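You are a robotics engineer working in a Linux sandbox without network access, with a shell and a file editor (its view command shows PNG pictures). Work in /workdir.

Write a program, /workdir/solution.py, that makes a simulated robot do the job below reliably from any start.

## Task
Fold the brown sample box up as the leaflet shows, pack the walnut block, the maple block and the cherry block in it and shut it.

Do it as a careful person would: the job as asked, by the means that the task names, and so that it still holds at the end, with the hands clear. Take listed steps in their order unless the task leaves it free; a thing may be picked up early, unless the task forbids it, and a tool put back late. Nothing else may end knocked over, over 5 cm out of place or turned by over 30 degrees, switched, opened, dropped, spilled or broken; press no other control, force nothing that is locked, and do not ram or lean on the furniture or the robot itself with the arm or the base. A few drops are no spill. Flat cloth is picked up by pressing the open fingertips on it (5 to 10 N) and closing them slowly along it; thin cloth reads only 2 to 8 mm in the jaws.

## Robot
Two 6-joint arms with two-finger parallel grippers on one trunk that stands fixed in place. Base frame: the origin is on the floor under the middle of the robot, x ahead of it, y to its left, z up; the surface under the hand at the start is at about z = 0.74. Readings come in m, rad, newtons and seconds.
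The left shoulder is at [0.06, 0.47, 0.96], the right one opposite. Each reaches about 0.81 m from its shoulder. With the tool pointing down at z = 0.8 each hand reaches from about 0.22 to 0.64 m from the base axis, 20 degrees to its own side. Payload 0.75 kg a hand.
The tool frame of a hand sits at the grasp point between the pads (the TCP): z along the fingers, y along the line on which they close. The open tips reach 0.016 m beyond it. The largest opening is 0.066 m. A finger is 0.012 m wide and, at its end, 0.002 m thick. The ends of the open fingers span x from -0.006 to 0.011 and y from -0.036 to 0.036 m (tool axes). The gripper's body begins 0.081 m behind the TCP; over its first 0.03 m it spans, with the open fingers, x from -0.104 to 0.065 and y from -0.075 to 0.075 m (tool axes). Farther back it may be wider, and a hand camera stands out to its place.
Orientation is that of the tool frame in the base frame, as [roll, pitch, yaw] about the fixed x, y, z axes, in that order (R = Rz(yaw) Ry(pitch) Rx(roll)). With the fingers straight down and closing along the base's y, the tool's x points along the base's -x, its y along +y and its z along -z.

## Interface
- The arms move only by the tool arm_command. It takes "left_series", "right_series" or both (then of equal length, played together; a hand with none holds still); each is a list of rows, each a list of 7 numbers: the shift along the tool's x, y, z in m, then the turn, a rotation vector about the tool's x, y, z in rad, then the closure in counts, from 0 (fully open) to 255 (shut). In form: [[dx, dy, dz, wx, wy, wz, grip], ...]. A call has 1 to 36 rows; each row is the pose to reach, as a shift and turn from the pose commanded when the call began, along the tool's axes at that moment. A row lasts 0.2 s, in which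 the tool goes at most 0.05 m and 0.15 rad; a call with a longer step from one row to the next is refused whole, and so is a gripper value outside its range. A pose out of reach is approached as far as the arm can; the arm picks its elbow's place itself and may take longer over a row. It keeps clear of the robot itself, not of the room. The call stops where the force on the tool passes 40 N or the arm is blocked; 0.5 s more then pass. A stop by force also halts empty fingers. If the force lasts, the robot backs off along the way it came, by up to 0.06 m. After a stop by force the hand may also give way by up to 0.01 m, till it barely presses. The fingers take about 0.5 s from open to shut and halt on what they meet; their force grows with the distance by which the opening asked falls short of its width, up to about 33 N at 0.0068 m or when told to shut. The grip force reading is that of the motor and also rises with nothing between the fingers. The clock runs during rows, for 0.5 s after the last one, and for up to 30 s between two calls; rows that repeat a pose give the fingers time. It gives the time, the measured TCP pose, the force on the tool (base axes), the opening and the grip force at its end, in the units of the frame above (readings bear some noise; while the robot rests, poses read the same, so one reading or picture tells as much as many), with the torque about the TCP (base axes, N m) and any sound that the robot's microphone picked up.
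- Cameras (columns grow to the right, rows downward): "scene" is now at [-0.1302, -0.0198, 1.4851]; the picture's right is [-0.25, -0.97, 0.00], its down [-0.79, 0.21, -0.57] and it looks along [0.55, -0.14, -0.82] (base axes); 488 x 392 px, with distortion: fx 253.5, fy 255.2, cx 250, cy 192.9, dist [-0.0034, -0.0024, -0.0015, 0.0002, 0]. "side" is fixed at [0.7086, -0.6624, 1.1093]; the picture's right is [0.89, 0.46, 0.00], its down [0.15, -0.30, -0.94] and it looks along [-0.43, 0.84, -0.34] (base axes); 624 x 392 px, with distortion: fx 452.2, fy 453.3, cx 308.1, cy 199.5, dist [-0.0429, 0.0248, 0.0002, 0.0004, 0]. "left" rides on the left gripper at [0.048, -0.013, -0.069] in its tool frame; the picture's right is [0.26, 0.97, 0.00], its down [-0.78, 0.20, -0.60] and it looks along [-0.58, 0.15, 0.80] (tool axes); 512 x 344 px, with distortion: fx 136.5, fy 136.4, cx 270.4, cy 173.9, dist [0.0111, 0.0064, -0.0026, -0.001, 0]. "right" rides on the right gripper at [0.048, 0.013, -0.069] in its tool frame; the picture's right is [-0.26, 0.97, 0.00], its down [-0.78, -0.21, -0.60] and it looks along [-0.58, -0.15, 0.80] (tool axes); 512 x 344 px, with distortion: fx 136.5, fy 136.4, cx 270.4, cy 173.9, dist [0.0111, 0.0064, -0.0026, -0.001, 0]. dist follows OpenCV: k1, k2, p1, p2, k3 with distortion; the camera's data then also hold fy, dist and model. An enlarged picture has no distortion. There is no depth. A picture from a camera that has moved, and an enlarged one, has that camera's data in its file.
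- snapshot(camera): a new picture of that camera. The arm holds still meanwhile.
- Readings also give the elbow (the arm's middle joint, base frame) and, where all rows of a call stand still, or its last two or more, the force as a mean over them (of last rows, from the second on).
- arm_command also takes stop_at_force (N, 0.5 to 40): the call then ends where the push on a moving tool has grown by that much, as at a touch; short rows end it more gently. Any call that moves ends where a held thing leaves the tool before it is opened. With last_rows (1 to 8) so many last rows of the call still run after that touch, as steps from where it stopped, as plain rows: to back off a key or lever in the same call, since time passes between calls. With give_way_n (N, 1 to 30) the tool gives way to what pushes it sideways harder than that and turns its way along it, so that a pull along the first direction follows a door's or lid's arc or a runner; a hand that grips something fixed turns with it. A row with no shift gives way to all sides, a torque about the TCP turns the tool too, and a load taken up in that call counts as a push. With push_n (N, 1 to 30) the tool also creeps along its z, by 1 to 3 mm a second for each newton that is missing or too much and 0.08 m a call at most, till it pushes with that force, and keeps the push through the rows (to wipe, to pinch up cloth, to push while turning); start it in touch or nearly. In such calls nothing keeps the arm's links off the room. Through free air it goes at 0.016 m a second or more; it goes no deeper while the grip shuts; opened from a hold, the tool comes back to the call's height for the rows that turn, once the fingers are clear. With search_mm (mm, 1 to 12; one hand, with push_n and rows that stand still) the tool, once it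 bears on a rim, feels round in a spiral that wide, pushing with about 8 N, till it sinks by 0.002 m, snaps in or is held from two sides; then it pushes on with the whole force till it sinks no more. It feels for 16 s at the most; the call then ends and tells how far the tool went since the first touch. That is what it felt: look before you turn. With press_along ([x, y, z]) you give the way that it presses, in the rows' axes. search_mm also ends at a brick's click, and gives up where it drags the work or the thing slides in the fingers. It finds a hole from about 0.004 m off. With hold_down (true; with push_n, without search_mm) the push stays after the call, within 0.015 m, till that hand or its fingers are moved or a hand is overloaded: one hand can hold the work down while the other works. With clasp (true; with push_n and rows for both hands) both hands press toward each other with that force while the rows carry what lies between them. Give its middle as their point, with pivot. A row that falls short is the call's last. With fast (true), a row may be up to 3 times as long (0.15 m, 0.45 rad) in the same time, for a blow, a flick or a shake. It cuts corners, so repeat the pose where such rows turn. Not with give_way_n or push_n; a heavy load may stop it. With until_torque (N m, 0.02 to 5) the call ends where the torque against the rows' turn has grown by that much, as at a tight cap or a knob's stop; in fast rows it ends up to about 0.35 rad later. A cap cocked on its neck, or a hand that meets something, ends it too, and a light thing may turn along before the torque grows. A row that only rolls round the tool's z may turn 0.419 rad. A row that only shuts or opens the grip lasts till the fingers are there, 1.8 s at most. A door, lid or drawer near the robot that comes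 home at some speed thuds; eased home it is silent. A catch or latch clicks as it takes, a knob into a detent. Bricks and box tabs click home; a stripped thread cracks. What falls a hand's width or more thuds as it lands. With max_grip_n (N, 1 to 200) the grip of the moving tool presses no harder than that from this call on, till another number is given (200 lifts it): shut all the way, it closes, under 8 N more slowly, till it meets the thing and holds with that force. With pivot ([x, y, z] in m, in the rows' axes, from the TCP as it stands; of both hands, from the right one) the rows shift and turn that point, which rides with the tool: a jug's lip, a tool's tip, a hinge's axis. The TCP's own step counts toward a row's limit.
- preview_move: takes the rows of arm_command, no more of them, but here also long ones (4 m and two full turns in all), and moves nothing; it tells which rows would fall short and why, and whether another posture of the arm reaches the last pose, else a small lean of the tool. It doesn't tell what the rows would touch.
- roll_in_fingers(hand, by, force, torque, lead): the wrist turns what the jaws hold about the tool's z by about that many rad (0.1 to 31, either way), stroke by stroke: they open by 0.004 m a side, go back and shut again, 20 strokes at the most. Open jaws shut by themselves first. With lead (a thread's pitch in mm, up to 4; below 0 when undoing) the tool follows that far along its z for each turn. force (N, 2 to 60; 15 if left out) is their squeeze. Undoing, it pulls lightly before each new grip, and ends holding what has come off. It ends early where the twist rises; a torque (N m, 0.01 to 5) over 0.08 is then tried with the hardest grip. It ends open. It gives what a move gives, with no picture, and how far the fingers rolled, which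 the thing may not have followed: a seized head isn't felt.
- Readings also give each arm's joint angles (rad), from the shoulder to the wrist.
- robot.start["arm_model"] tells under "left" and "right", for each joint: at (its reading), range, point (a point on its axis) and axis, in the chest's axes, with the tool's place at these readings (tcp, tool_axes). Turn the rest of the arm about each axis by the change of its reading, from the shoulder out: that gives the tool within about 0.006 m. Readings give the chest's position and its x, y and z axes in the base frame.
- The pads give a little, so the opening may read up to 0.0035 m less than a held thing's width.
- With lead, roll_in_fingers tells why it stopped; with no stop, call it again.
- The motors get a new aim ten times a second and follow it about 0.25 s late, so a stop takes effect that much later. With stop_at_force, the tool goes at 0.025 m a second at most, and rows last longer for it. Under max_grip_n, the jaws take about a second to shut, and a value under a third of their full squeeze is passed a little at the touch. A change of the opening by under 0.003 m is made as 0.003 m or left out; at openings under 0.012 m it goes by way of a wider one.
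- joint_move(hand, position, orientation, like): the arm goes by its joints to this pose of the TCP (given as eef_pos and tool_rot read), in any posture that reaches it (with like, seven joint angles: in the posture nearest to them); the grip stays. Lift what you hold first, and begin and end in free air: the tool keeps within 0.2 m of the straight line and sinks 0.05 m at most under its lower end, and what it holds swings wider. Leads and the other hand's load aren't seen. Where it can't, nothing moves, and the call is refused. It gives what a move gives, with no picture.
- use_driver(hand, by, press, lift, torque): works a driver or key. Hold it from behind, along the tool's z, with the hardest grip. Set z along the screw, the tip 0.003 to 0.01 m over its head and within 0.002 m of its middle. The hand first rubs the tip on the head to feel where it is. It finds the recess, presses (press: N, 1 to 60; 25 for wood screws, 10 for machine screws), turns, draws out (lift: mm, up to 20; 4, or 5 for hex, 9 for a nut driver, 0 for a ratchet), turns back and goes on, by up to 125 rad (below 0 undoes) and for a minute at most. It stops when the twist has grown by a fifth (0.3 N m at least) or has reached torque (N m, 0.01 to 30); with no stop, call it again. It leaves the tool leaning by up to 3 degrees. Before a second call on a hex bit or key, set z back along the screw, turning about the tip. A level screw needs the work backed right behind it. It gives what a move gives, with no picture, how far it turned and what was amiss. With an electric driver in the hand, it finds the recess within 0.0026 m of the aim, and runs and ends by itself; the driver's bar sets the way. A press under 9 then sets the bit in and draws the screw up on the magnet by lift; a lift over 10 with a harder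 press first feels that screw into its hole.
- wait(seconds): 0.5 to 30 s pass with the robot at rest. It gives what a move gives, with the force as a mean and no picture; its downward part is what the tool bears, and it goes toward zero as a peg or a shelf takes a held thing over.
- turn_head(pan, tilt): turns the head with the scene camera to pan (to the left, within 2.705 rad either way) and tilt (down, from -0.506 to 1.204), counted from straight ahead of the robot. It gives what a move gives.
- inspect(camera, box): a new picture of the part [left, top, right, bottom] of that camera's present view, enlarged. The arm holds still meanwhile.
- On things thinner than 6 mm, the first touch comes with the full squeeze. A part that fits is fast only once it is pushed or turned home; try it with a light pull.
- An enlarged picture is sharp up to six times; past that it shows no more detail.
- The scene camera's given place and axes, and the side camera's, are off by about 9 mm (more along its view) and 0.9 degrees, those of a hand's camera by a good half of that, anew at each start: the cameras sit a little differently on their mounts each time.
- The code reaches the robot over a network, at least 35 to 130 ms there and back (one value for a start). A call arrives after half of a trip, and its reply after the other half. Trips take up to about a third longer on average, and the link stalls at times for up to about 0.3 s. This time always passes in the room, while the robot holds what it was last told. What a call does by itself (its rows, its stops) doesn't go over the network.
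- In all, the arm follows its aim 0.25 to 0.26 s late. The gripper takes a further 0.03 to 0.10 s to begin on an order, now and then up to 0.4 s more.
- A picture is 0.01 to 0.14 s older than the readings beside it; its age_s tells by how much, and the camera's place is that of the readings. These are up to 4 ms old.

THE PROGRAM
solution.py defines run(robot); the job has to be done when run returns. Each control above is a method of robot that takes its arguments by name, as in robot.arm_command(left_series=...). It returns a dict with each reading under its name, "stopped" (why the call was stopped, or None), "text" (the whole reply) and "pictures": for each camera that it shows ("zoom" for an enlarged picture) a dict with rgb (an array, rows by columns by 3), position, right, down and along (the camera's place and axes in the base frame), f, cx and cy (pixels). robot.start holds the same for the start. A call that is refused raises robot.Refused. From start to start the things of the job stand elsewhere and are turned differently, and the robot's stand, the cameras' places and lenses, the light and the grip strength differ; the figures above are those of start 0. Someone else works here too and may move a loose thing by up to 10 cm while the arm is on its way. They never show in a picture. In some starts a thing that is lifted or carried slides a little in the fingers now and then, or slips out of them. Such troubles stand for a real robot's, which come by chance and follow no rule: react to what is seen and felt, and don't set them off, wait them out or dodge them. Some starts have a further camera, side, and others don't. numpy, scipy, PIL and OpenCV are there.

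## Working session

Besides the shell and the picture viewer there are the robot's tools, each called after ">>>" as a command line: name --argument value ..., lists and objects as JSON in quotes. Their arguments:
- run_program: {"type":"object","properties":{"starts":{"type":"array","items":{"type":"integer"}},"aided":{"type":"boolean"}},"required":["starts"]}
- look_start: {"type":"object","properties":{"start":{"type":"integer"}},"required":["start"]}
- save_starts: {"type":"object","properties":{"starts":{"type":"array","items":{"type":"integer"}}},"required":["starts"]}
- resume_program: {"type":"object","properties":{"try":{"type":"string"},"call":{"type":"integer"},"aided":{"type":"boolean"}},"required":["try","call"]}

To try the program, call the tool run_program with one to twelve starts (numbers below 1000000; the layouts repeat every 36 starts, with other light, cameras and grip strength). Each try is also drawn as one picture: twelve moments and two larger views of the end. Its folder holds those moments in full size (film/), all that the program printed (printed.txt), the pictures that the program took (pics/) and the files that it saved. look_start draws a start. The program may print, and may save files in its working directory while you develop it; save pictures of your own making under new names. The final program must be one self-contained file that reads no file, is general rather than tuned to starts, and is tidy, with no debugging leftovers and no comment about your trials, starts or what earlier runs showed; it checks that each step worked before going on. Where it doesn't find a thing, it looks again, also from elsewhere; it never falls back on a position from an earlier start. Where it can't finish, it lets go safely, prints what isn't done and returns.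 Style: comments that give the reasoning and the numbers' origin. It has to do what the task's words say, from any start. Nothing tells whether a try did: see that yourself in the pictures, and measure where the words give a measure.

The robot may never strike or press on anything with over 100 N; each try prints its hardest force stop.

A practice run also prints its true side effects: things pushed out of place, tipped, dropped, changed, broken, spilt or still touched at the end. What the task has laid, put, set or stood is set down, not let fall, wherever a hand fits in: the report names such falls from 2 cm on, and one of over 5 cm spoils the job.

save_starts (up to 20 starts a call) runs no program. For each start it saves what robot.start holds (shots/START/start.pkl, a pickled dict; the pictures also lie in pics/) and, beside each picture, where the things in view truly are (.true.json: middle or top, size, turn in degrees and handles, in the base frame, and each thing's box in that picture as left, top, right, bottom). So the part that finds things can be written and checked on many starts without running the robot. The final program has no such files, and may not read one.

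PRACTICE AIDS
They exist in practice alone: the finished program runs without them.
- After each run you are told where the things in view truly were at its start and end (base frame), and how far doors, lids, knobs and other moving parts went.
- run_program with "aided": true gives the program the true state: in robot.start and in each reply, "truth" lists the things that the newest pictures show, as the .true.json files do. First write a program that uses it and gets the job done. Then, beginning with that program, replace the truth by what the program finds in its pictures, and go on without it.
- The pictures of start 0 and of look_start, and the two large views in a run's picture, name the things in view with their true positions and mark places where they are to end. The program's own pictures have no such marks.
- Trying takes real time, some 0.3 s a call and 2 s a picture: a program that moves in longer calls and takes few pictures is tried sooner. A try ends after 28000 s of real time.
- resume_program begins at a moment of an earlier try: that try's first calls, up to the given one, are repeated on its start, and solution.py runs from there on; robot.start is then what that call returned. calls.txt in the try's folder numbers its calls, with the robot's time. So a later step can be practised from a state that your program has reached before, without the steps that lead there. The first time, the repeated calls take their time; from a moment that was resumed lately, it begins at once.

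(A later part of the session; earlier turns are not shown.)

>>> run_program --starts '[143,146,147,149,150,151,153,154,156,162,163,170]'

```text
start 143: the program ran to its end; ended at 1422 s after 641 calls; force stops 0; side effects: none; picture: runs/074_start143/film.png
truly, at the start (base frame, m): brown sample box middle [0.323, 0.053, 0.741], turned 9.0 degrees; walnut block middle [0.522, 0.241, 0.749], turned -54.0 degrees; brown sample box inside top [0.323, 0.055, 0.743], turned 9.0 degrees; maple block middle [0.536, 0.029, 0.749], turned 38.0 degrees; cherry block middle [0.483, -0.161, 0.749], turned 164.0 degrees; brown sample box wall top middle [0.343, -0.076, 0.741], turned to -0.0 degrees (shut 90.0, open 0.0); brown sample box front wall middle [0.339, -0.05, 0.741], turned to -0.0 degrees (shut 90.0, open 0.0); brown sample box inner wall middle [0.347, -0.101, 0.741], turned to 0.0 degrees (shut 90.0, open 0.0); brown sample box right front ear middle [0.442, -0.036, 0.741], turned to -0.0 degrees (shut 90.0, open 0.0); brown sample box left front ear middle [0.237, -0.069, 0.741], turned to -0.0 degrees (shut 90.0, open 0.0); brown sample box right side middle [0.426, 0.069, 0.741], turned to 0.0 degrees (shut 90.0, open 0.0); brown sample box left side middle [0.22, 0.037, 0.741], turned to 0.0 degrees (shut 90.0, open 0.0); brown sample box back wall middle [0.307, 0.156, 0.741], turned to -0.0 degrees (shut 90.0, open 0.0); brown sample box left back ear middle [0.204, 0.139, 0.741], turned to 0.0 degrees (shut 90.0, open 0.0); brown sample box lid middle [0.291, 0.254, 0.741], turned to 0.0 degrees (shut 90.0, open 0.0); brown sample box left lid wing middle [0.198, 0.242, 0.741], turned to 0.0 degrees (shut 90.0, open 0.0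)
truly, at the end (base frame, m): brown sample box middle [0.389, -0.046, 0.741], turned -1.0 degrees; walnut block middle [0.389, 0.01, 0.752], turned -1.0 degrees; brown sample box inside top [0.389, -0.044, 0.743], turned -1.0 degrees; maple block middle [0.391, -0.033, 0.752], turned 178.0 degrees; cherry block middle [0.388, -0.079, 0.752], turned 180.0 degrees; brown sample box wall top middle [0.389, -0.125, 0.787], turned to 89.7 degrees (shut 90.0, open 0.0); brown sample box left front ear middle [0.336, -0.124, 0.763], turned to 89.6 degrees (shut 90.0, open 0.0); brown sample box front wall middle [0.389, -0.128, 0.764], turned to 89.4 degrees (shut 90.0, open 0.0); brown sample box inner wall middle [0.389, -0.121, 0.764], turned to 89.4 degrees (shut 90.0, open 0.0); brown sample box lid flap middle [0.389, -0.116, 0.764], turned to 85.2 degrees (shut 90.0, open 0.0); brown sample box right front ear middle [0.441, -0.125, 0.763], turned to 89.6 degrees (shut 90.0, open 0.0); brown sample box lid middle [0.389, -0.039, 0.784], turned to 94.4 degrees (shut 90.0, open 0.0); brown sample box left side middle [0.309, -0.045, 0.764], turned to 91.7 degrees (shut 90.0, open 0.0); brown sample box left lid wing middle [0.313, -0.041, 0.767], turned to 93.2 degrees (shut 90.0, open 0.0); brown sample box left back ear middle [0.335, 0.032, 0.763], turned to 90.6 degrees (shut 90.0, open 0.0); brown sample box back wall middle [0.39, 0.037, 0.764], turned to 87.4 degrees (shut 90.0, open 0.0)
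truly, parts that move: brown sample box wall top turns from 90 (shut) to 0 (open) degrees: -0 at the start, -0 to 97.7 on the way, 89.7 at the end; brown sample box front wall turns from 90 (shut) to 0 (open) degrees: -0 at the start, -0 to 90.7 on the way, 89.4 at the end; brown sample box inner wall turns from 90 (shut) to 0 (open) degrees: 0 at the start, 0 to 108.5 on the way, 89.4 at the end; brown sample box right front ear turns from 90 (shut) to 0 (open) degrees: -0 at the start, -24.4 to 160.3 on the way, 89.6 at the end; brown sample box left front ear turns from 90 (shut) to 0 (open) degrees: -0 at the start, -59.1 to 160.2 on the way, 89.6 at the end; brown sample box right side turns from 90 (shut) to 0 (open) degrees: 0 at the start, 0 to 144.7 on the way, 91.6 at the end; brown sample box left side turns from 90 (shut) to 0 (open) degrees: 0 at the start, 0 to 154.5 on the way, 91.7 at the end; brown sample box back wall turns from 90 (shut) to 0 (open) degrees: -0 at the start, -1.6 to 90.6 on the way, 87.4 at the end
setback: the maple block sits askew in the fingers
setback: the maple block is not in the fingers
setback: the maple block sits askew in the fingers
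setback: the maple block sits askew in the fingers
setback: the maple block sits askew in the fingers
The box is folded, packed and shut.

start 146: the program ran to its end; ended at 1394 s after 627 calls; force stops 0; side effects: none; picture: runs/074_start146/film.png
truly, at the start (base frame, m): brown sample box middle [0.291, 0.064, 0.741], turned -10.0 degrees; walnut block middle [0.483, 0.154, 0.749], turned 69.0 degrees; brown sample box inside top [0.291, 0.066, 0.743], turned -10.0 degrees; maple block middle [0.591, 0.263, 0.749], turned -83.0 degrees; cherry block middle [0.485, -0.045, 0.749], turned 130.0 degrees; brown sample box right lid wing middle [0.421, 0.25, 0.741], turned to 0.0 degrees (shut 90.0, open 0.0); brown sample box lid middle [0.327, 0.264, 0.741], turned to 0.0 degrees (shut 90.0, open 0.0); brown sample box lid flap middle [0.344, 0.357, 0.741], turned to 0.0 degrees (shut 90.0, open 0.0); brown sample box left lid wing middle [0.235, 0.284, 0.741], turned to 0.0 degrees (shut 90.0, open 0.0); brown sample box back wall middle [0.31, 0.167, 0.741], turned to -0.0 degrees (shut 90.0, open 0.0); brown sample box right back ear middle [0.412, 0.148, 0.741], turned to 0.0 degrees (shut 90.0, open 0.0); brown sample box front wall middle [0.272, -0.039, 0.741], turned to -0.0 degrees (shut 90.0, open 0.0); brown sample box wall top middle [0.268, -0.064, 0.741], turned to -0.0 degrees (shut 90.0, open 0.0); brown sample box inner wall middle [0.263, -0.089, 0.741], turned to 0.0 degrees (shut 90.0, open 0.0); brown sample box right front ear middle [0.374, -0.06, 0.741], turned to -0.0 degrees (shut 90.0, open 0.0); brown sample box left back ear middle [0.207, 0.185, 0.741], turned to 0.0 degrees (shut 90.0, open 0.0)
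truly, at the end (base frame, m): brown sample box middle [0.392, -0.044, 0.741], turned 0.0 degrees; walnut block middle [0.391, 0.013, 0.752], turned 0.0 degrees; brown sample box inside top [0.392, -0.042, 0.743], turned 0.0 degrees; maple block middle [0.394, -0.03, 0.752], turned 179.0 degrees; cherry block middle [0.392, -0.079, 0.752], turned 0.0 degrees; brown sample box wall top middle [0.392, -0.123, 0.787], turned to 90.0 degrees (shut 90.0, open 0.0); brown sample box left front ear middle [0.339, -0.122, 0.763], turned to 89.6 degrees (shut 90.0, open 0.0); brown sample box front wall middle [0.392, -0.126, 0.764], turned to 89.4 degrees (shut 90.0, open 0.0); brown sample box inner wall middle [0.392, -0.119, 0.764], turned to 89.1 degrees (shut 90.0, open 0.0); brown sample box lid flap middle [0.392, -0.114, 0.765], turned to 85.8 degrees (shut 90.0, open 0.0); brown sample box right front ear middle [0.444, -0.123, 0.764], turned to 89.6 degrees (shut 90.0, open 0.0); brown sample box lid middle [0.392, -0.037, 0.785], turned to 93.8 degrees (shut 90.0, open 0.0); brown sample box left side middle [0.311, -0.044, 0.764], turned to 91.4 degrees (shut 90.0, open 0.0); brown sample box left lid wing middle [0.318, -0.039, 0.768], turned to 101.7 degrees (shut 90.0, open 0.0); brown sample box left back ear middle [0.337, 0.034, 0.763], turned to 90.7 degrees (shut 90.0, open 0.0); brown sample box back wall middle [0.392, 0.039, 0.764], turned to 87.4 degrees (shut 90.0, open 0.0)
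truly, parts that move: brown sample box right lid wing turns from 90 (shut) to 0 (open) degrees: 0 at the start, 0 to 172 on the way, 101.6 at the end; brown sample box lid turns from 90 (shut) to 0 (open) degrees: 0 at the start, -0.6 to 93.8 on the way, 93.8 at the end; brown sample box lid flap turns from 90 (shut) to 0 (open) degrees: 0 at the start, 0 to 132.5 on the way, 85.8 at the end; brown sample box left lid wing turns from 90 (shut) to 0 (open) degrees: 0 at the start, 0 to 170.3 on the way, 101.7 at the end; brown sample box back wall turns from 90 (shut) to 0 (open) degrees: -0 at the start, -2.2 to 90.6 on the way, 87.4 at the end; brown sample box right back ear turns from 90 (shut) to 0 (open) degrees: 0 at the start, -25.4 to 163.3 on the way, 90.5 at the end; brown sample box front wall turns from 90 (shut) to 0 (open) degrees: -0 at the start, -0.1 to 90.7 on the way, 89.4 at the end; brown sample box wall top turns from 90 (shut) to 0 (open) degrees: -0 at the start, -0 to 97.9 on the way, 90 at the end
The box is folded, packed and shut.

start 147: the program ran to its end; ended at 1289 s after 590 calls; force stops 0; side effects: none; picture: runs/074_start147/film.png
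truly, at the start (base frame, m): brown sample box middle [0.311, -0.057, 0.741], turned -2.0 degrees; walnut block middle [0.584, 0.267, 0.749], turned -34.0 degrees; brown sample box inside top [0.311, -0.055, 0.743], turned -2.0 degrees; maple block middle [0.503, 0.118, 0.749], turned 54.0 degrees; cherry block middle [0.529, -0.192, 0.749], turned -130.0 degrees; brown sample box right lid wing middle [0.411, 0.146, 0.741], turned to 0.0 degrees (shut 90.0, open 0.0); brown sample box lid middle [0.317, 0.146, 0.741], turned to 0.0 degrees (shut 90.0, open 0.0); brown sample box right back ear middle [0.418, 0.044, 0.741], turned to 0.0 degrees (shut 90.0, open 0.0); brown sample box back wall middle [0.314, 0.047, 0.741], turned to -0.0 degrees (shut 90.0, open 0.0); brown sample box lid flap middle [0.319, 0.241, 0.741], turned to 0.0 degrees (shut 90.0, open 0.0); brown sample box left lid wing middle [0.223, 0.152, 0.741], turned to 0.0 degrees (shut 90.0, open 0.0); brown sample box front wall middle [0.308, -0.161, 0.741], turned to -0.0 degrees (shut 90.0, open 0.0); brown sample box wall top middle [0.307, -0.187, 0.741], turned to -0.0 degrees (shut 90.0, open 0.0); brown sample box right side middle [0.415, -0.06, 0.741], turned to 0.0 degrees (shut 90.0, open 0.0); brown sample box inner wall middle [0.306, -0.213, 0.741], turned to 0.0 degrees (shut 90.0, open 0.0); brown sample box left back ear middle [0.21, 0.05, 0.741], turned to 0.0 degrees (shut 90.0, open 0.0)
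truly, at the end (base frame, m): brown sample box middle [0.388, -0.047, 0.741], turned -2.0 degrees; walnut block middle [0.39, 0.01, 0.752], turned -4.0 degrees; brown sample box inside top [0.388, -0.045, 0.743], turned -2.0 degrees; maple block middle [0.389, -0.033, 0.752], turned 178.0 degrees; cherry block middle [0.387, -0.079, 0.752], turned 177.0 degrees; brown sample box wall top middle [0.384, -0.126, 0.787], turned to 89.4 degrees (shut 90.0, open 0.0); brown sample box left front ear middle [0.332, -0.123, 0.763], turned to 89.6 degrees (shut 90.0, open 0.0); brown sample box front wall middle [0.384, -0.129, 0.764], turned to 89.4 degrees (shut 90.0, open 0.0); brown sample box inner wall middle [0.385, -0.122, 0.764], turned to 89.7 degrees (shut 90.0, open 0.0); brown sample box lid flap middle [0.385, -0.117, 0.763], turned to 84.9 degrees (shut 90.0, open 0.0); brown sample box right front ear middle [0.437, -0.128, 0.763], turned to 89.6 degrees (shut 90.0, open 0.0); brown sample box lid middle [0.388, -0.04, 0.784], turned to 94.7 degrees (shut 90.0, open 0.0); brown sample box left side middle [0.307, -0.044, 0.764], turned to 91.7 degrees (shut 90.0, open 0.0); brown sample box left lid wing middle [0.312, -0.039, 0.766], turned to 95.4 degrees (shut 90.0, open 0.0); brown sample box left back ear middle [0.335, 0.033, 0.763], turned to 90.9 degrees (shut 90.0, open 0.0); brown sample box back wall middle [0.391, 0.035, 0.764], turned to 87.5 degrees (shut 90.0, open 0.0)
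truly, parts that move: brown sample box right lid wing turns from 90 (shut) to 0 (open) degrees: 0 at the start, 0 to 170.1 on the way, 100.1 at the end; brown sample box lid turns from 90 (shut) to 0 (open) degrees: 0 at the start, -0.6 to 94.7 on the way, 94.7 at the end; brown sample box right back ear turns from 90 (shut) to 0 (open) degrees: 0 at the start, -26.9 to 162.4 on the way, 90.6 at the end; brown sample box back wall turns from 90 (shut) to 0 (open) degrees: -0 at the start, -1.9 to 90.6 on the way, 87.5 at the end; brown sample box lid flap turns from 90 (shut) to 0 (open) degrees: 0 at the start, 0 to 131.3 on the way, 84.9 at the end; brown sample box left lid wing turns from 90 (shut) to 0 (open) degrees: 0 at the start, 0 to 162.1 on the way, 95.4 at the end; brown sample box front wall turns from 90 (shut) to 0 (open) degrees: -0 at the start, -0 to 90.7 on the way, 89.4 at the end; brown sample box wall top turns from 90 (shut) to 0 (open) degrees: -0 at the start, -0 to 97.6 on the way, 89.4 at the end
setback: the maple block is not in the fingers
The box is folded, packed and shut.

start 149: the program ran to its end; ended at 1416 s after 642 calls; force stops 1, the hardest at 40 N; side effects: none; picture: runs/074_start149/film.png
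truly, at the start (base frame, m): brown sample box middle [0.329, 0.026, 0.741], turned 23.0 degrees; walnut block middle [0.564, 0.159, 0.749], turned -75.0 degrees; brown sample box inside top [0.328, 0.028, 0.743], turned 23.0 degrees; maple block middle [0.552, 0.032, 0.749], turned -17.0 degrees; cherry block middle [0.608, -0.079, 0.749], turned -91.0 degrees; brown sample box right lid wing middle [0.333, 0.253, 0.741], turned to 0.0 degrees (shut 90.0, open 0.0); brown sample box right back ear middle [0.383, 0.163, 0.741], turned to 0.0 degrees (shut 90.0, open 0.0); brown sample box lid middle [0.248, 0.213, 0.741], turned to -0.0 degrees (shut 90.0, open 0.0); brown sample box back wall middle [0.288, 0.122, 0.741], turned to -0.0 degrees (shut 90.0, open 0.0); brown sample box wall top middle [0.381, -0.093, 0.741], turned to -0.0 degrees (shut 90.0, open 0.0); brown sample box front wall middle [0.371, -0.069, 0.741], turned to -0.0 degrees (shut 90.0, open 0.0); brown sample box inner wall middle [0.391, -0.117, 0.741], turned to 0.0 degrees (shut 90.0, open 0.0); brown sample box left front ear middle [0.276, -0.113, 0.741], turned to -0.0 degrees (shut 90.0, open 0.0); brown sample box lid flap middle [0.211, 0.299, 0.741], turned to 0.0 degrees (shut 90.0, open 0.0); brown sample box right side middle [0.425, 0.068, 0.741], turned to 0.0 degrees (shut 90.0, open 0.0); brown sample box left lid wing middle [0.161, 0.178, 0.741], turned to 0.0 degrees (shut 90.0, open 0.0)
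truly, at the end (base frame, m): brown sample box middle [0.393, -0.042, 0.741], turned 0.0 degrees; walnut block middle [0.391, 0.013, 0.752], turned 0.0 degrees; brown sample box inside top [0.393, -0.041, 0.743], turned 0.0 degrees; maple block middle [0.394, -0.03, 0.752], turned 1.0 degrees; cherry block middle [0.395, -0.077, 0.752], turned -179.0 degrees; brown sample box wall top middle [0.394, -0.121, 0.787], turned to 90.3 degrees (shut 90.0, open 0.0); brown sample box left front ear middle [0.341, -0.121, 0.763], turned to 89.6 degrees (shut 90.0, open 0.0); brown sample box front wall middle [0.394, -0.124, 0.764], turned to 89.4 degrees (shut 90.0, open 0.0); brown sample box inner wall middle [0.394, -0.117, 0.764], turned to 88.8 degrees (shut 90.0, open 0.0); brown sample box lid flap middle [0.394, -0.112, 0.765], turned to 85.7 degrees (shut 90.0, open 0.0); brown sample box right front ear middle [0.446, -0.12, 0.763], turned to 89.6 degrees (shut 90.0, open 0.0); brown sample box left side middle [0.312, -0.043, 0.764], turned to 91.7 degrees (shut 90.0, open 0.0); brown sample box lid middle [0.393, -0.035, 0.785], turned to 93.9 degrees (shut 90.0, open 0.0); brown sample box left lid wing middle [0.319, -0.038, 0.768], turned to 101.3 degrees (shut 90.0, open 0.0)
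truly, parts that move: brown sample box right lid wing turns from 90 (shut) to 0 (open) degrees: 0 at the start, 0 to 172 on the way, 101.8 at the end; brown sample box right back ear turns from 90 (shut) to 0 (open) degrees: 0 at the start, -13.1 to 161 on the way, 91.3 at the end; brown sample box lid turns from 90 (shut) to 0 (open) degrees: -0 at the start, -1.1 to 93.9 on the way, 93.9 at the end; brown sample box back wall turns from 90 (shut) to 0 (open) degrees: -0 at the start, -1.7 to 90.6 on the way, 87.4 at the end; brown sample box wall top turns from 90 (shut) to 0 (open) degrees: -0 at the start, -0 to 97.8 on the way, 90.3 at the end; brown sample box front wall turns from 90 (shut) to 0 (open) degrees: -0 at the start, -0 to 90.7 on the way, 89.4 at the end; brown sample box inner wall turns from 90 (shut) to 0 (open) degrees: 0 at the start, 0 to 109 on the way, 88.8 at the end; brown sample box left front ear turns from 90 (shut) to 0 (open) degrees: -0 at the start, -47.6 to 164.3 on the way, 89.6 at the end
setback: the cherry block is no longer where it was
setback: stopped in row 1 (left hand): the force on the tool passed its limit at 40 N (the readings are from after the stop); the commanded pose is now the measured one
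The box is folded, packed and shut.

start 150: the program ran to its end; ended at 1323 s after 610 calls; force stops 0; side effects: none; picture: runs/074_start150/film.png
truly, at the start (base frame, m): brown sample box middle [0.304, 0.015, 0.741], turned -20.0 degrees; walnut block middle [0.526, 0.192, 0.749], turned 70.0 degrees; brown sample box inside top [0.305, 0.017, 0.743], turned -20.0 degrees; maple block middle [0.524, 0.056, 0.749], turned -168.0 degrees; cherry block middle [0.576, -0.135, 0.749], turned -18.0 degrees; brown sample box right front ear middle [0.366, -0.12, 0.741], turned to -0.0 degrees (shut 90.0, open 0.0); brown sample box lid flap middle [0.405, 0.295, 0.741], turned to 0.0 degrees (shut 90.0, open 0.0); brown sample box right side middle [0.402, -0.02, 0.741], turned to 0.0 degrees (shut 90.0, open 0.0); brown sample box wall top middle [0.26, -0.107, 0.741], turned to -0.0 degrees (shut 90.0, open 0.0); brown sample box inner wall middle [0.251, -0.131, 0.741], turned to 0.0 degrees (shut 90.0, open 0.0); brown sample box front wall middle [0.269, -0.083, 0.741], turned to -0.0 degrees (shut 90.0, open 0.0); brown sample box right lid wing middle [0.463, 0.177, 0.741], turned to 0.0 degrees (shut 90.0, open 0.0); brown sample box lid middle [0.373, 0.206, 0.741], turned to 0.0 degrees (shut 90.0, open 0.0); brown sample box left lid wing middle [0.286, 0.241, 0.741], turned to 0.0 degrees (shut 90.0, open 0.0); box leaflet middle [0.705, 0.22, 0.873], turned -85.0 degrees; brown sample box back wall middle [0.34, 0.113, 0.741], turned to -0.0 degrees (shut 90.0, open 0.0)
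truly, at the end (base frame, m): brown sample box middle [0.393, -0.047, 0.741], turned -1.0 degrees; walnut block middle [0.393, 0.009, 0.752], turned 178.0 degrees; brown sample box inside top [0.393, -0.045, 0.743], turned -1.0 degrees; maple block middle [0.395, -0.033, 0.752], turned -2.0 degrees; cherry block middle [0.392, -0.08, 0.752], turned -1.0 degrees; brown sample box wall top middle [0.392, -0.126, 0.787], turned to 89.6 degrees (shut 90.0, open 0.0); brown sample box left front ear middle [0.34, -0.124, 0.763], turned to 89.6 degrees (shut 90.0, open 0.0); brown sample box front wall middle [0.392, -0.129, 0.764], turned to 89.4 degrees (shut 90.0, open 0.0); brown sample box inner wall middle [0.392, -0.122, 0.764], turned to 89.5 degrees (shut 90.0, open 0.0); brown sample box lid flap middle [0.392, -0.117, 0.765], turned to 86.0 degrees (shut 90.0, open 0.0); brown sample box right front ear middle [0.444, -0.126, 0.763], turned to 89.6 degrees (shut 90.0, open 0.0); brown sample box lid middle [0.394, -0.04, 0.785], turned to 93.6 degrees (shut 90.0, open 0.0); brown sample box left side middle [0.313, -0.046, 0.764], turned to 91.7 degrees (shut 90.0, open 0.0); brown sample box left lid wing middle [0.317, -0.041, 0.768], turned to 91.8 degrees (shut 90.0, open 0.0); brown sample box left back ear middle [0.34, 0.031, 0.763], turned to 91.7 degrees (shut 90.0, open 0.0); brown sample box back wall middle [0.395, 0.036, 0.764], turned to 87.5 degrees (shut 90.0, open 0.0)
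truly, parts that move: brown sample box right front ear turns from 90 (shut) to 0 (open) degrees: -0 at the start, -27.9 to 162 on the way, 89.6 at the end; brown sample box lid flap turns from 90 (shut) to 0 (open) degrees: 0 at the start, 0 to 133.3 on the way, 86 at the end; brown sample box right side turns from 90 (shut) to 0 (open) degrees: 0 at the start, 0 to 146.3 on the way, 91.2 at the end; brown sample box wall top turns from 90 (shut) to 0 (open) degrees: -0 at the start, -0 to 97.2 on the way, 89.6 at the end; brown sample box inner wall turns from 90 (shut) to 0 (open) degrees: 0 at the start, 0 to 109.1 on the way, 89.5 at the end; brown sample box front wall turns from 90 (shut) to 0 (open) degrees: -0 at the start, -0 to 90.6 on the way, 89.4 at the end; brown sample box right lid wing turns from 90 (shut) to 0 (open) degrees: 0 at the start, 0 to 171.4 on the way, 101 at the end; brown sample box lid turns from 90 (shut) to 0 (open) degrees: 0 at the start, -0.7 to 93.6 on the way, 93.6 at the end
setback: the cherry block is not in the fingers
The box is folded, packed and shut.

start 151: the program ran to its end; ended at 1332 s after 610 calls; force stops 0; side effects: none; picture: runs/074_start151/film.png
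truly, at the start (base frame, m): brown sample box middle [0.33, 0.088, 0.741], turned 9.0 degrees; walnut block middle [0.491, 0.333, 0.749], turned -2.0 degrees; brown sample box inside top [0.329, 0.09, 0.743], turned 9.0 degrees; maple block middle [0.527, 0.207, 0.749], turned -79.0 degrees; cherry block middle [0.539, 0.007, 0.749], turned -150.0 degrees; brown sample box left front ear middle [0.244, -0.034, 0.741], turned to -0.0 degrees (shut 90.0, open 0.0); brown sample box front wall middle [0.346, -0.015, 0.741], turned to -0.0 degrees (shut 90.0, open 0.0); brown sample box wall top middle [0.35, -0.04, 0.741], turned to -0.0 degrees (shut 90.0, open 0.0); brown sample box left side middle [0.227, 0.072, 0.741], turned to 0.0 degrees (shut 90.0, open 0.0); brown sample box inner wall middle [0.355, -0.065, 0.741], turned to 0.0 degrees (shut 90.0, open 0.0); brown sample box right front ear middle [0.449, -0.001, 0.741], turned to -0.0 degrees (shut 90.0, open 0.0); brown sample box right side middle [0.433, 0.105, 0.741], turned to 0.0 degrees (shut 90.0, open 0.0); brown sample box right lid wing middle [0.39, 0.307, 0.741], turned to 0.0 degrees (shut 90.0, open 0.0); brown sample box left back ear middle [0.211, 0.174, 0.741], turned to 0.0 degrees (shut 90.0, open 0.0); brown sample box back wall middle [0.313, 0.191, 0.741], turned to -0.0 degrees (shut 90.0, open 0.0); brown sample box lid flap middle [0.282, 0.382, 0.741], turned to 0.0 degrees (shut 90.0, open 0.0)
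truly, at the end (base frame, m): brown sample box middle [0.386, -0.047, 0.741], turned -1.0 degrees; walnut block middle [0.386, 0.008, 0.752], turned -1.0 degrees; brown sample box inside top [0.386, -0.045, 0.743], turned -1.0 degrees; maple block middle [0.387, -0.032, 0.752], turned -1.0 degrees; cherry block middle [0.387, -0.081, 0.752], turned 179.0 degrees; brown sample box wall top middle [0.385, -0.125, 0.787], turned to 89.7 degrees (shut 90.0, open 0.0); brown sample box left front ear middle [0.333, -0.124, 0.763], turned to 89.6 degrees (shut 90.0, open 0.0); brown sample box front wall middle [0.385, -0.128, 0.764], turned to 89.4 degrees (shut 90.0, open 0.0); brown sample box inner wall middle [0.385, -0.121, 0.764], turned to 89.4 degrees (shut 90.0, open 0.0); brown sample box lid flap middle [0.385, -0.117, 0.767], turned to 86.3 degrees (shut 90.0, open 0.0); brown sample box right front ear middle [0.437, -0.126, 0.763], turned to 89.6 degrees (shut 90.0, open 0.0); brown sample box lid middle [0.386, -0.04, 0.786], turned to 93.3 degrees (shut 90.0, open 0.0); brown sample box left side middle [0.305, -0.045, 0.764], turned to 91.7 degrees (shut 90.0, open 0.0); brown sample box left lid wing middle [0.312, -0.041, 0.769], turned to 100.7 degrees (shut 90.0, open 0.0); brown sample box left back ear middle [0.332, 0.032, 0.763], turned to 90.4 degrees (shut 90.0, open 0.0); brown sample box back wall middle [0.387, 0.036, 0.764], turned to 87.3 degrees (shut 90.0, open 0.0)
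truly, parts that move: brown sample box left front ear turns from 90 (shut) to 0 (open) degrees: -0 at the start, -59.8 to 158.7 on the way, 89.6 at the end; brown sample box front wall turns from 90 (shut) to 0 (open) degrees: -0 at the start, -0 to 90.7 on the way, 89.4 at the end; brown sample box wall top turns from 90 (shut) to 0 (open) degrees: -0 at the start, -0 to 97.9 on the way, 89.7 at the end; brown sample box left side turns from 90 (shut) to 0 (open) degrees: 0 at the start, 0 to 154.8 on the way, 91.7 at the end; brown sample box inner wall turns from 90 (shut) to 0 (open) degrees: 0 at the start, 0 to 107.9 on the way, 89.4 at the end; brown sample box right front ear turns from 90 (shut) to 0 (open) degrees: -0 at the start, -26.1 to 160.6 on the way, 89.6 at the end; brown sample box right side turns from 90 (shut) to 0 (open) degrees: 0 at the start, 0 to 145.3 on the way, 91.6 at the end; brown sample box right lid wing turns from 90 (shut) to 0 (open) degrees: 0 at the start, 0 to 172 on the way, 101.5 at the end
The box is folded, packed and shut.

start 153: the program ran to its end; ended at 1331 s after 614 calls; force stops 0; side effects: none; picture: runs/074_start153/film.png
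truly, at the start (base frame, m): brown sample box middle [0.314, 0.177, 0.741], turned 17.0 degrees; walnut block middle [0.529, 0.312, 0.749], turned 109.0 degrees; brown sample box inside top [0.314, 0.178, 0.743], turned 17.0 degrees; maple block middle [0.514, 0.168, 0.749], turned -90.0 degrees; cherry block middle [0.512, -0.016, 0.749], turned 89.0 degrees; brown sample box right back ear middle [0.384, 0.306, 0.741], turned to 0.0 degrees (shut 90.0, open 0.0); brown sample box back wall middle [0.284, 0.277, 0.741], turned to -0.0 degrees (shut 90.0, open 0.0); brown sample box right lid wing middle [0.345, 0.401, 0.741], turned to 0.0 degrees (shut 90.0, open 0.0); brown sample box right side middle [0.414, 0.207, 0.741], turned to 0.0 degrees (shut 90.0, open 0.0); brown sample box lid middle [0.255, 0.371, 0.741], turned to 0.0 degrees (shut 90.0, open 0.0); brown sample box left front ear middle [0.245, 0.044, 0.741], turned to -0.0 degrees (shut 90.0, open 0.0); brown sample box inner wall middle [0.359, 0.028, 0.741], turned to 0.0 degrees (shut 90.0, open 0.0); brown sample box wall top middle [0.352, 0.052, 0.741], turned to -0.0 degrees (shut 90.0, open 0.0); brown sample box front wall middle [0.344, 0.077, 0.741], turned to -0.0 degrees (shut 90.0, open 0.0); brown sample box left back ear middle [0.185, 0.246, 0.741], turned to 0.0 degrees (shut 90.0, open 0.0); brown sample box right front ear middle [0.444, 0.104, 0.741], turned to -0.0 degrees (shut 90.0, open 0.0)
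truly, at the end (base frame, m): brown sample box middle [0.383, -0.042, 0.741], turned -1.0 degrees; walnut block middle [0.381, 0.015, 0.752], turned 176.0 degrees; brown sample box inside top [0.383, -0.04, 0.743], turned -1.0 degrees; maple block middle [0.381, -0.029, 0.752], turned -1.0 degrees; cherry block middle [0.381, -0.075, 0.752], turned 179.0 degrees; brown sample box wall top middle [0.381, -0.12, 0.787], turned to 90.4 degrees (shut 90.0, open 0.0); brown sample box left front ear middle [0.329, -0.119, 0.763], turned to 89.6 degrees (shut 90.0, open 0.0); brown sample box front wall middle [0.381, -0.123, 0.764], turned to 89.4 degrees (shut 90.0, open 0.0); brown sample box inner wall middle [0.381, -0.116, 0.764], turned to 88.7 degrees (shut 90.0, open 0.0); brown sample box lid flap middle [0.381, -0.112, 0.764], turned to 85.7 degrees (shut 90.0, open 0.0); brown sample box right front ear middle [0.434, -0.121, 0.764], turned to 89.6 degrees (shut 90.0, open 0.0); brown sample box lid middle [0.383, -0.035, 0.785], turned to 94.0 degrees (shut 90.0, open 0.0); brown sample box left side middle [0.302, -0.04, 0.764], turned to 91.7 degrees (shut 90.0, open 0.0); brown sample box left lid wing middle [0.308, -0.036, 0.767], turned to 96.6 degrees (shut 90.0, open 0.0); brown sample box left back ear middle [0.329, 0.038, 0.763], turned to 90.1 degrees (shut 90.0, open 0.0); brown sample box back wall middle [0.384, 0.041, 0.764], turned to 87.5 degrees (shut 90.0, open 0.0)
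truly, parts that move: brown sample box right back ear turns from 90 (shut) to 0 (open) degrees: 0 at the start, -26 to 162.8 on the way, 91.6 at the end; brown sample box back wall turns from 90 (shut) to 0 (open) degrees: -0 at the start, -1.5 to 90.6 on the way, 87.5 at the end; brown sample box right lid wing turns from 90 (shut) to 0 (open) degrees: 0 at the start, 0 to 165.3 on the way, 97.6 at the end; brown sample box right side turns from 90 (shut) to 0 (open) degrees: 0 at the start, 0 to 145.3 on the way, 90.9 at the end; brown sample box lid turns from 90 (shut) to 0 (open) degrees: 0 at the start, -0.9 to 94 on the way, 94 at the end; brown sample box left front ear turns from 90 (shut) to 0 (open) degrees: -0 at the start, -45.7 to 160.8 on the way, 89.6 at the end; brown sample box inner wall turns from 90 (shut) to 0 (open) degrees: 0 at the start, 0 to 109.8 on the way, 88.7 at the end; brown sample box wall top turns from 90 (shut) to 0 (open) degrees: -0 at the start, -0 to 97.1 on the way, 90.4 at the end
setback: the walnut block is not in the fingers
The box is folded, packed and shut.

start 154: the program ran to its end; ended at 1391 s after 641 calls; force stops 0; side effects: none; picture: runs/074_start154/film.png
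truly, at the start (base frame, m): brown sample box middle [0.298, 0.119, 0.741], turned 10.0 degrees; walnut block middle [0.491, 0.189, 0.749], turned 42.0 degrees; brown sample box inside top [0.297, 0.12, 0.743], turned 10.0 degrees; maple block middle [0.522, 0.017, 0.749], turned 81.0 degrees; cherry block middle [0.469, -0.121, 0.749], turned 111.0 degrees; brown sample box back wall middle [0.279, 0.221, 0.741], turned to -0.0 degrees (shut 90.0, open 0.0); brown sample box inner wall middle [0.325, -0.035, 0.741], turned to 0.0 degrees (shut 90.0, open 0.0); brown sample box wall top middle [0.321, -0.01, 0.741], turned to -0.0 degrees (shut 90.0, open 0.0); brown sample box front wall middle [0.316, 0.016, 0.741], turned to -0.0 degrees (shut 90.0, open 0.0); brown sample box left front ear middle [0.214, -0.005, 0.741], turned to -0.0 degrees (shut 90.0, open 0.0); brown sample box right side middle [0.4, 0.137, 0.741], turned to 0.0 degrees (shut 90.0, open 0.0); brown sample box right back ear middle [0.381, 0.239, 0.741], turned to 0.0 degrees (shut 90.0, open 0.0); brown sample box left side middle [0.195, 0.1, 0.741], turned to 0.0 degrees (shut 90.0, open 0.0); brown sample box left back ear middle [0.177, 0.202, 0.741], turned to 0.0 degrees (shut 90.0, open 0.0); brown sample box lid middle [0.261, 0.319, 0.741], turned to 0.0 degrees (shut 90.0, open 0.0); brown sample box right front ear middle [0.419, 0.032, 0.741], turned to -0.0 degrees (shut 90.0, open 0.0)
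truly, at the end (base frame, m): brown sample box middle [0.394, -0.046, 0.741], turned -1.0 degrees; walnut block middle [0.393, 0.009, 0.752], turned 179.0 degrees; brown sample box inside top [0.394, -0.044, 0.743], turned -1.0 degrees; maple block middle [0.398, -0.031, 0.752], turned -2.0 degrees; cherry block middle [0.393, -0.077, 0.752], turned -2.0 degrees; brown sample box wall top middle [0.392, -0.124, 0.787], turned to 90.4 degrees (shut 90.0, open 0.0); brown sample box left front ear middle [0.34, -0.123, 0.763], turned to 89.6 degrees (shut 90.0, open 0.0); brown sample box front wall middle [0.392, -0.128, 0.764], turned to 89.4 degrees (shut 90.0, open 0.0); brown sample box inner wall middle [0.392, -0.121, 0.764], turned to 88.7 degrees (shut 90.0, open 0.0); brown sample box lid flap middle [0.392, -0.116, 0.763], turned to 85.0 degrees (shut 90.0, open 0.0); brown sample box right front ear middle [0.444, -0.126, 0.763], turned to 89.6 degrees (shut 90.0, open 0.0); brown sample box lid middle [0.394, -0.039, 0.784], turned to 94.7 degrees (shut 90.0, open 0.0); brown sample box left side middle [0.313, -0.044, 0.764], turned to 91.7 degrees (shut 90.0, open 0.0); brown sample box left lid wing middle [0.32, -0.039, 0.767], turned to 101.0 degrees (shut 90.0, open 0.0); brown sample box left back ear middle [0.341, 0.033, 0.763], turned to 91.6 degrees (shut 90.0, open 0.0); brown sample box back wall middle [0.396, 0.037, 0.764], turned to 87.5 degrees (shut 90.0, open 0.0)
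truly, parts that move: brown sample box back wall turns from 90 (shut) to 0 (open) degrees: -0 at the start, -1.5 to 90.6 on the way, 87.5 at the end; brown sample box inner wall turns from 90 (shut) to 0 (open) degrees: 0 at the start, 0 to 109.6 on the way, 88.7 at the end; brown sample box wall top turns from 90 (shut) to 0 (open) degrees: -0 at the start, -0 to 97.8 on the way, 90.4 at the end; brown sample box front wall turns from 90 (shut) to 0 (open) degrees: -0 at the start, -0 to 90.7 on the way, 89.4 at the end; brown sample box left front ear turns from 90 (shut) to 0 (open) degrees: -0 at the start, -55.8 to 163.2 on the way, 89.6 at the end; brown sample box right side turns from 90 (shut) to 0 (open) degrees: 0 at the start, 0 to 143.3 on the way, 91.6 at the end; brown sample box right back ear turns from 90 (shut) to 0 (open) degrees: 0 at the start, -20.6 to 162.5 on the way, 91.9 at the end; brown sample box left side turns from 90 (shut) to 0 (open) degrees: 0 at the start, 0 to 153.6 on the way, 91.7 at the end
setback: the cherry block is not in the fingers
setback: the maple block sits askew in the fingers
The box is folded, packed and shut.

start 156: the program ran to its end; ended at 1325 s after 595 calls; force stops 0; side effects: none; picture: runs/074_start156/film.png
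truly, at the start (base frame, m): brown sample box middle [0.337, -0.103, 0.741], turned 22.0 degrees; walnut block middle [0.582, 0.23, 0.749], turned -76.0 degrees; brown sample box inside top [0.336, -0.101, 0.743], turned 22.0 degrees; maple block middle [0.425, 0.097, 0.749], turned 142.0 degrees; cherry block middle [0.563, -0.098, 0.749], turned -3.0 degrees; brown sample box right lid wing middle [0.346, 0.124, 0.741], turned to 0.0 degrees (shut 90.0, open 0.0); brown sample box lid middle [0.26, 0.085, 0.741], turned to -0.0 degrees (shut 90.0, open 0.0); brown sample box right back ear middle [0.394, 0.033, 0.741], turned to 0.0 degrees (shut 90.0, open 0.0); brown sample box back wall middle [0.297, -0.006, 0.741], turned to -0.0 degrees (shut 90.0, open 0.0); brown sample box lid flap middle [0.224, 0.173, 0.741], turned to 0.0 degrees (shut 90.0, open 0.0); brown sample box left lid wing middle [0.171, 0.052, 0.741], turned to 0.0 degrees (shut 90.0, open 0.0); brown sample box front wall middle [0.376, -0.199, 0.741], turned to -0.0 degrees (shut 90.0, open 0.0); brown sample box left side middle [0.24, -0.142, 0.741], turned to 0.0 degrees (shut 90.0, open 0.0); brown sample box right side middle [0.433, -0.063, 0.741], turned to 0.0 degrees (shut 90.0, open 0.0); brown sample box left front ear middle [0.281, -0.241, 0.741], turned to -0.0 degrees (shut 90.0, open 0.0); brown sample box wall top middle [0.386, -0.223, 0.741], turned to -0.0 degrees (shut 90.0, open 0.0)
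truly, at the end (base frame, m): brown sample box middle [0.391, -0.046, 0.741], turned -2.0 degrees; walnut block middle [0.392, 0.009, 0.752], turned 177.0 degrees; brown sample box inside top [0.391, -0.045, 0.743], turned -2.0 degrees; maple block middle [0.391, -0.031, 0.752], turned 0.0 degrees; cherry block middle [0.39, -0.079, 0.752], turned 177.0 degrees; brown sample box wall top middle [0.388, -0.125, 0.787], turned to 90.0 degrees (shut 90.0, open 0.0); brown sample box left front ear middle [0.336, -0.123, 0.763], turned to 89.6 degrees (shut 90.0, open 0.0); brown sample box front wall middle [0.388, -0.128, 0.764], turned to 89.4 degrees (shut 90.0, open 0.0); brown sample box inner wall middle [0.388, -0.121, 0.764], turned to 89.1 degrees (shut 90.0, open 0.0); brown sample box lid flap middle [0.388, -0.117, 0.767], turned to 86.5 degrees (shut 90.0, open 0.0); brown sample box right front ear middle [0.44, -0.127, 0.763], turned to 89.6 degrees (shut 90.0, open 0.0); brown sample box lid middle [0.391, -0.039, 0.786], turned to 93.1 degrees (shut 90.0, open 0.0); brown sample box left side middle [0.31, -0.043, 0.764], turned to 91.7 degrees (shut 90.0, open 0.0); brown sample box left lid wing middle [0.317, -0.039, 0.769], turned to 97.8 degrees (shut 90.0, open 0.0); brown sample box left back ear middle [0.339, 0.033, 0.763], turned to 92.2 degrees (shut 90.0, open 0.0); brown sample box back wall middle [0.394, 0.036, 0.764], turned to 87.4 degrees (shut 90.0, open 0.0)
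truly, parts that move: brown sample box right lid wing turns from 90 (shut) to 0 (open) degrees: 0 at the start, 0 to 172 on the way, 101.6 at the end; brown sample box lid turns from 90 (shut) to 0 (open) degrees: -0 at the start, -0.6 to 93.1 on the way, 93.1 at the end; brown sample box right back ear turns from 90 (shut) to 0 (open) degrees: 0 at the start, -20.5 to 161.1 on the way, 91.3 at the end; brown sample box back wall turns from 90 (shut) to 0 (open) degrees: -0 at the start, -1.5 to 90.6 on the way, 87.4 at the end; brown sample box lid flap turns from 90 (shut) to 0 (open) degrees: 0 at the start, 0 to 130.1 on the way, 86.5 at the end; brown sample box left lid wing turns from 90 (shut) to 0 (open) degrees: 0 at the start, 0 to 165.9 on the way, 97.8 at the end; brown sample box front wall turns from 90 (shut) to 0 (open) degrees: -0 at the start, -0 to 90.6 on the way, 89.4 at the end; brown sample box left side turns from 90 (shut) to 0 (open) degrees: 0 at the start, -0.1 to 152.8 on the way, 91.7 at the end
The box is folded, packed and shut.

start 162: the program ran to its end; ended at 1337 s after 619 calls; force stops 0; side effects: none; picture: runs/074_start162/film.png
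truly, at the start (base frame, m): brown sample box middle [0.329, -0.081, 0.741], turned 19.0 degrees; walnut block middle [0.585, 0.19, 0.749], turned 88.0 degrees; brown sample box inside top [0.328, -0.079, 0.743], turned 19.0 degrees; maple block middle [0.507, 0.032, 0.749], turned 12.0 degrees; cherry block middle [0.581, -0.126, 0.749], turned 139.0 degrees; brown sample box right lid wing middle [0.349, 0.145, 0.741], turned to 0.0 degrees (shut 90.0, open 0.0); brown sample box inner wall middle [0.381, -0.228, 0.741], turned to 0.0 degrees (shut 90.0, open 0.0); brown sample box right back ear middle [0.393, 0.051, 0.741], turned to 0.0 degrees (shut 90.0, open 0.0); brown sample box wall top middle [0.372, -0.204, 0.741], turned to -0.0 degrees (shut 90.0, open 0.0); brown sample box lid middle [0.262, 0.111, 0.741], turned to -0.0 degrees (shut 90.0, open 0.0); brown sample box right front ear middle [0.462, -0.147, 0.741], turned to -0.0 degrees (shut 90.0, open 0.0); brown sample box back wall middle [0.294, 0.017, 0.741], turned to -0.0 degrees (shut 90.0, open 0.0); brown sample box front wall middle [0.363, -0.179, 0.741], turned to -0.0 degrees (shut 90.0, open 0.0); brown sample box lid flap middle [0.23, 0.2, 0.741], turned to 0.0 degrees (shut 90.0, open 0.0); brown sample box left lid wing middle [0.172, 0.082, 0.741], turned to 0.0 degrees (shut 90.0, open 0.0); brown sample box right side middle [0.427, -0.046, 0.741], turned to 0.0 degrees (shut 90.0, open 0.0)
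truly, at the end (base frame, m): brown sample box middle [0.388, -0.054, 0.741], turned -2.0 degrees; walnut block middle [0.389, 0.002, 0.752], turned 178.0 degrees; brown sample box inside top [0.388, -0.052, 0.743], turned -2.0 degrees; maple block middle [0.391, -0.039, 0.752], turned -2.0 degrees; cherry block middle [0.389, -0.086, 0.752], turned 178.0 degrees; brown sample box wall top middle [0.385, -0.132, 0.787], turned to 90.3 degrees (shut 90.0, open 0.0); brown sample box left front ear middle [0.333, -0.13, 0.763], turned to 89.6 degrees (shut 90.0, open 0.0); brown sample box front wall middle [0.385, -0.136, 0.764], turned to 89.4 degrees (shut 90.0, open 0.0); brown sample box inner wall middle [0.386, -0.128, 0.764], turned to 88.7 degrees (shut 90.0, open 0.0); brown sample box lid flap middle [0.386, -0.124, 0.766], turned to 86.2 degrees (shut 90.0, open 0.0); brown sample box right front ear middle [0.438, -0.134, 0.763], turned to 89.6 degrees (shut 90.0, open 0.0); brown sample box lid middle [0.388, -0.047, 0.785], turned to 93.4 degrees (shut 90.0, open 0.0); brown sample box left side middle [0.307, -0.051, 0.764], turned to 91.7 degrees (shut 90.0, open 0.0); brown sample box left lid wing middle [0.314, -0.047, 0.768], turned to 99.9 degrees (shut 90.0, open 0.0); brown sample box left back ear middle [0.335, 0.025, 0.763], turned to 92.2 degrees (shut 90.0, open 0.0); brown sample box back wall middle [0.391, 0.029, 0.764], turned to 87.5 degrees (shut 90.0, open 0.0)
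truly, parts that move: brown sample box right lid wing turns from 90 (shut) to 0 (open) degrees: 0 at the start, 0 to 172 on the way, 101.5 at the end; brown sample box inner wall turns from 90 (shut) to 0 (open) degrees: 0 at the start, 0 to 109.2 on the way, 88.7 at the end; brown sample box right back ear turns from 90 (shut) to 0 (open) degrees: 0 at the start, -22.9 to 165.1 on the way, 92.5 at the end; brown sample box wall top turns from 90 (shut) to 0 (open) degrees: -0 at the start, -0.1 to 97.2 on the way, 90.3 at the end; brown sample box lid turns from 90 (shut) to 0 (open) degrees: -0 at the start, -0.6 to 93.4 on the way, 93.4 at the end; brown sample box right front ear turns from 90 (shut) to 0 (open) degrees: -0 at the start, -22.9 to 162.7 on the way, 89.6 at the end; brown sample box back wall turns from 90 (shut) to 0 (open) degrees: -0 at the start, -1.6 to 90.6 on the way, 87.5 at the end; brown sample box front wall turns from 90 (shut) to 0 (open) degrees: -0 at the start, -0 to 90.7 on the way, 89.4 at the end
setback: the walnut block is not in the fingers
The box is folded, packed and shut.

start 163: the program ran to its end; ended at 1368 s after 620 calls; force stops 0; side effects: none; picture: runs/074_start163/film.png
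truly, at the start (base frame, m): brown sample box middle [0.303, -0.049, 0.741], turned -15.0 degrees; walnut block middle [0.525, 0.208, 0.749], turned -29.0 degrees; brown sample box inside top [0.304, -0.048, 0.743], turned -15.0 degrees; maple block middle [0.543, 0.015, 0.749], turned 7.0 degrees; cherry block middle [0.536, -0.115, 0.749], turned -170.0 degrees; brown sample box lid middle [0.357, 0.147, 0.741], turned to 0.0 degrees (shut 90.0, open 0.0); brown sample box back wall middle [0.331, 0.051, 0.741], turned to -0.0 degrees (shut 90.0, open 0.0); brown sample box left lid wing middle [0.266, 0.174, 0.741], turned to 0.0 degrees (shut 90.0, open 0.0); brown sample box left back ear middle [0.23, 0.078, 0.741], turned to 0.0 degrees (shut 90.0, open 0.0); brown sample box right lid wing middle [0.448, 0.125, 0.741], turned to 0.0 degrees (shut 90.0, open 0.0); brown sample box lid flap middle [0.381, 0.238, 0.741], turned to 0.0 degrees (shut 90.0, open 0.0); brown sample box right back ear middle [0.431, 0.023, 0.741], turned to 0.0 degrees (shut 90.0, open 0.0); brown sample box front wall middle [0.276, -0.15, 0.741], turned to -0.0 degrees (shut 90.0, open 0.0); brown sample box right front ear middle [0.375, -0.18, 0.741], turned to -0.0 degrees (shut 90.0, open 0.0); brown sample box wall top middle [0.269, -0.175, 0.741], turned to -0.0 degrees (shut 90.0, open 0.0); brown sample box right side middle [0.404, -0.077, 0.741], turned to 0.0 degrees (shut 90.0, open 0.0)
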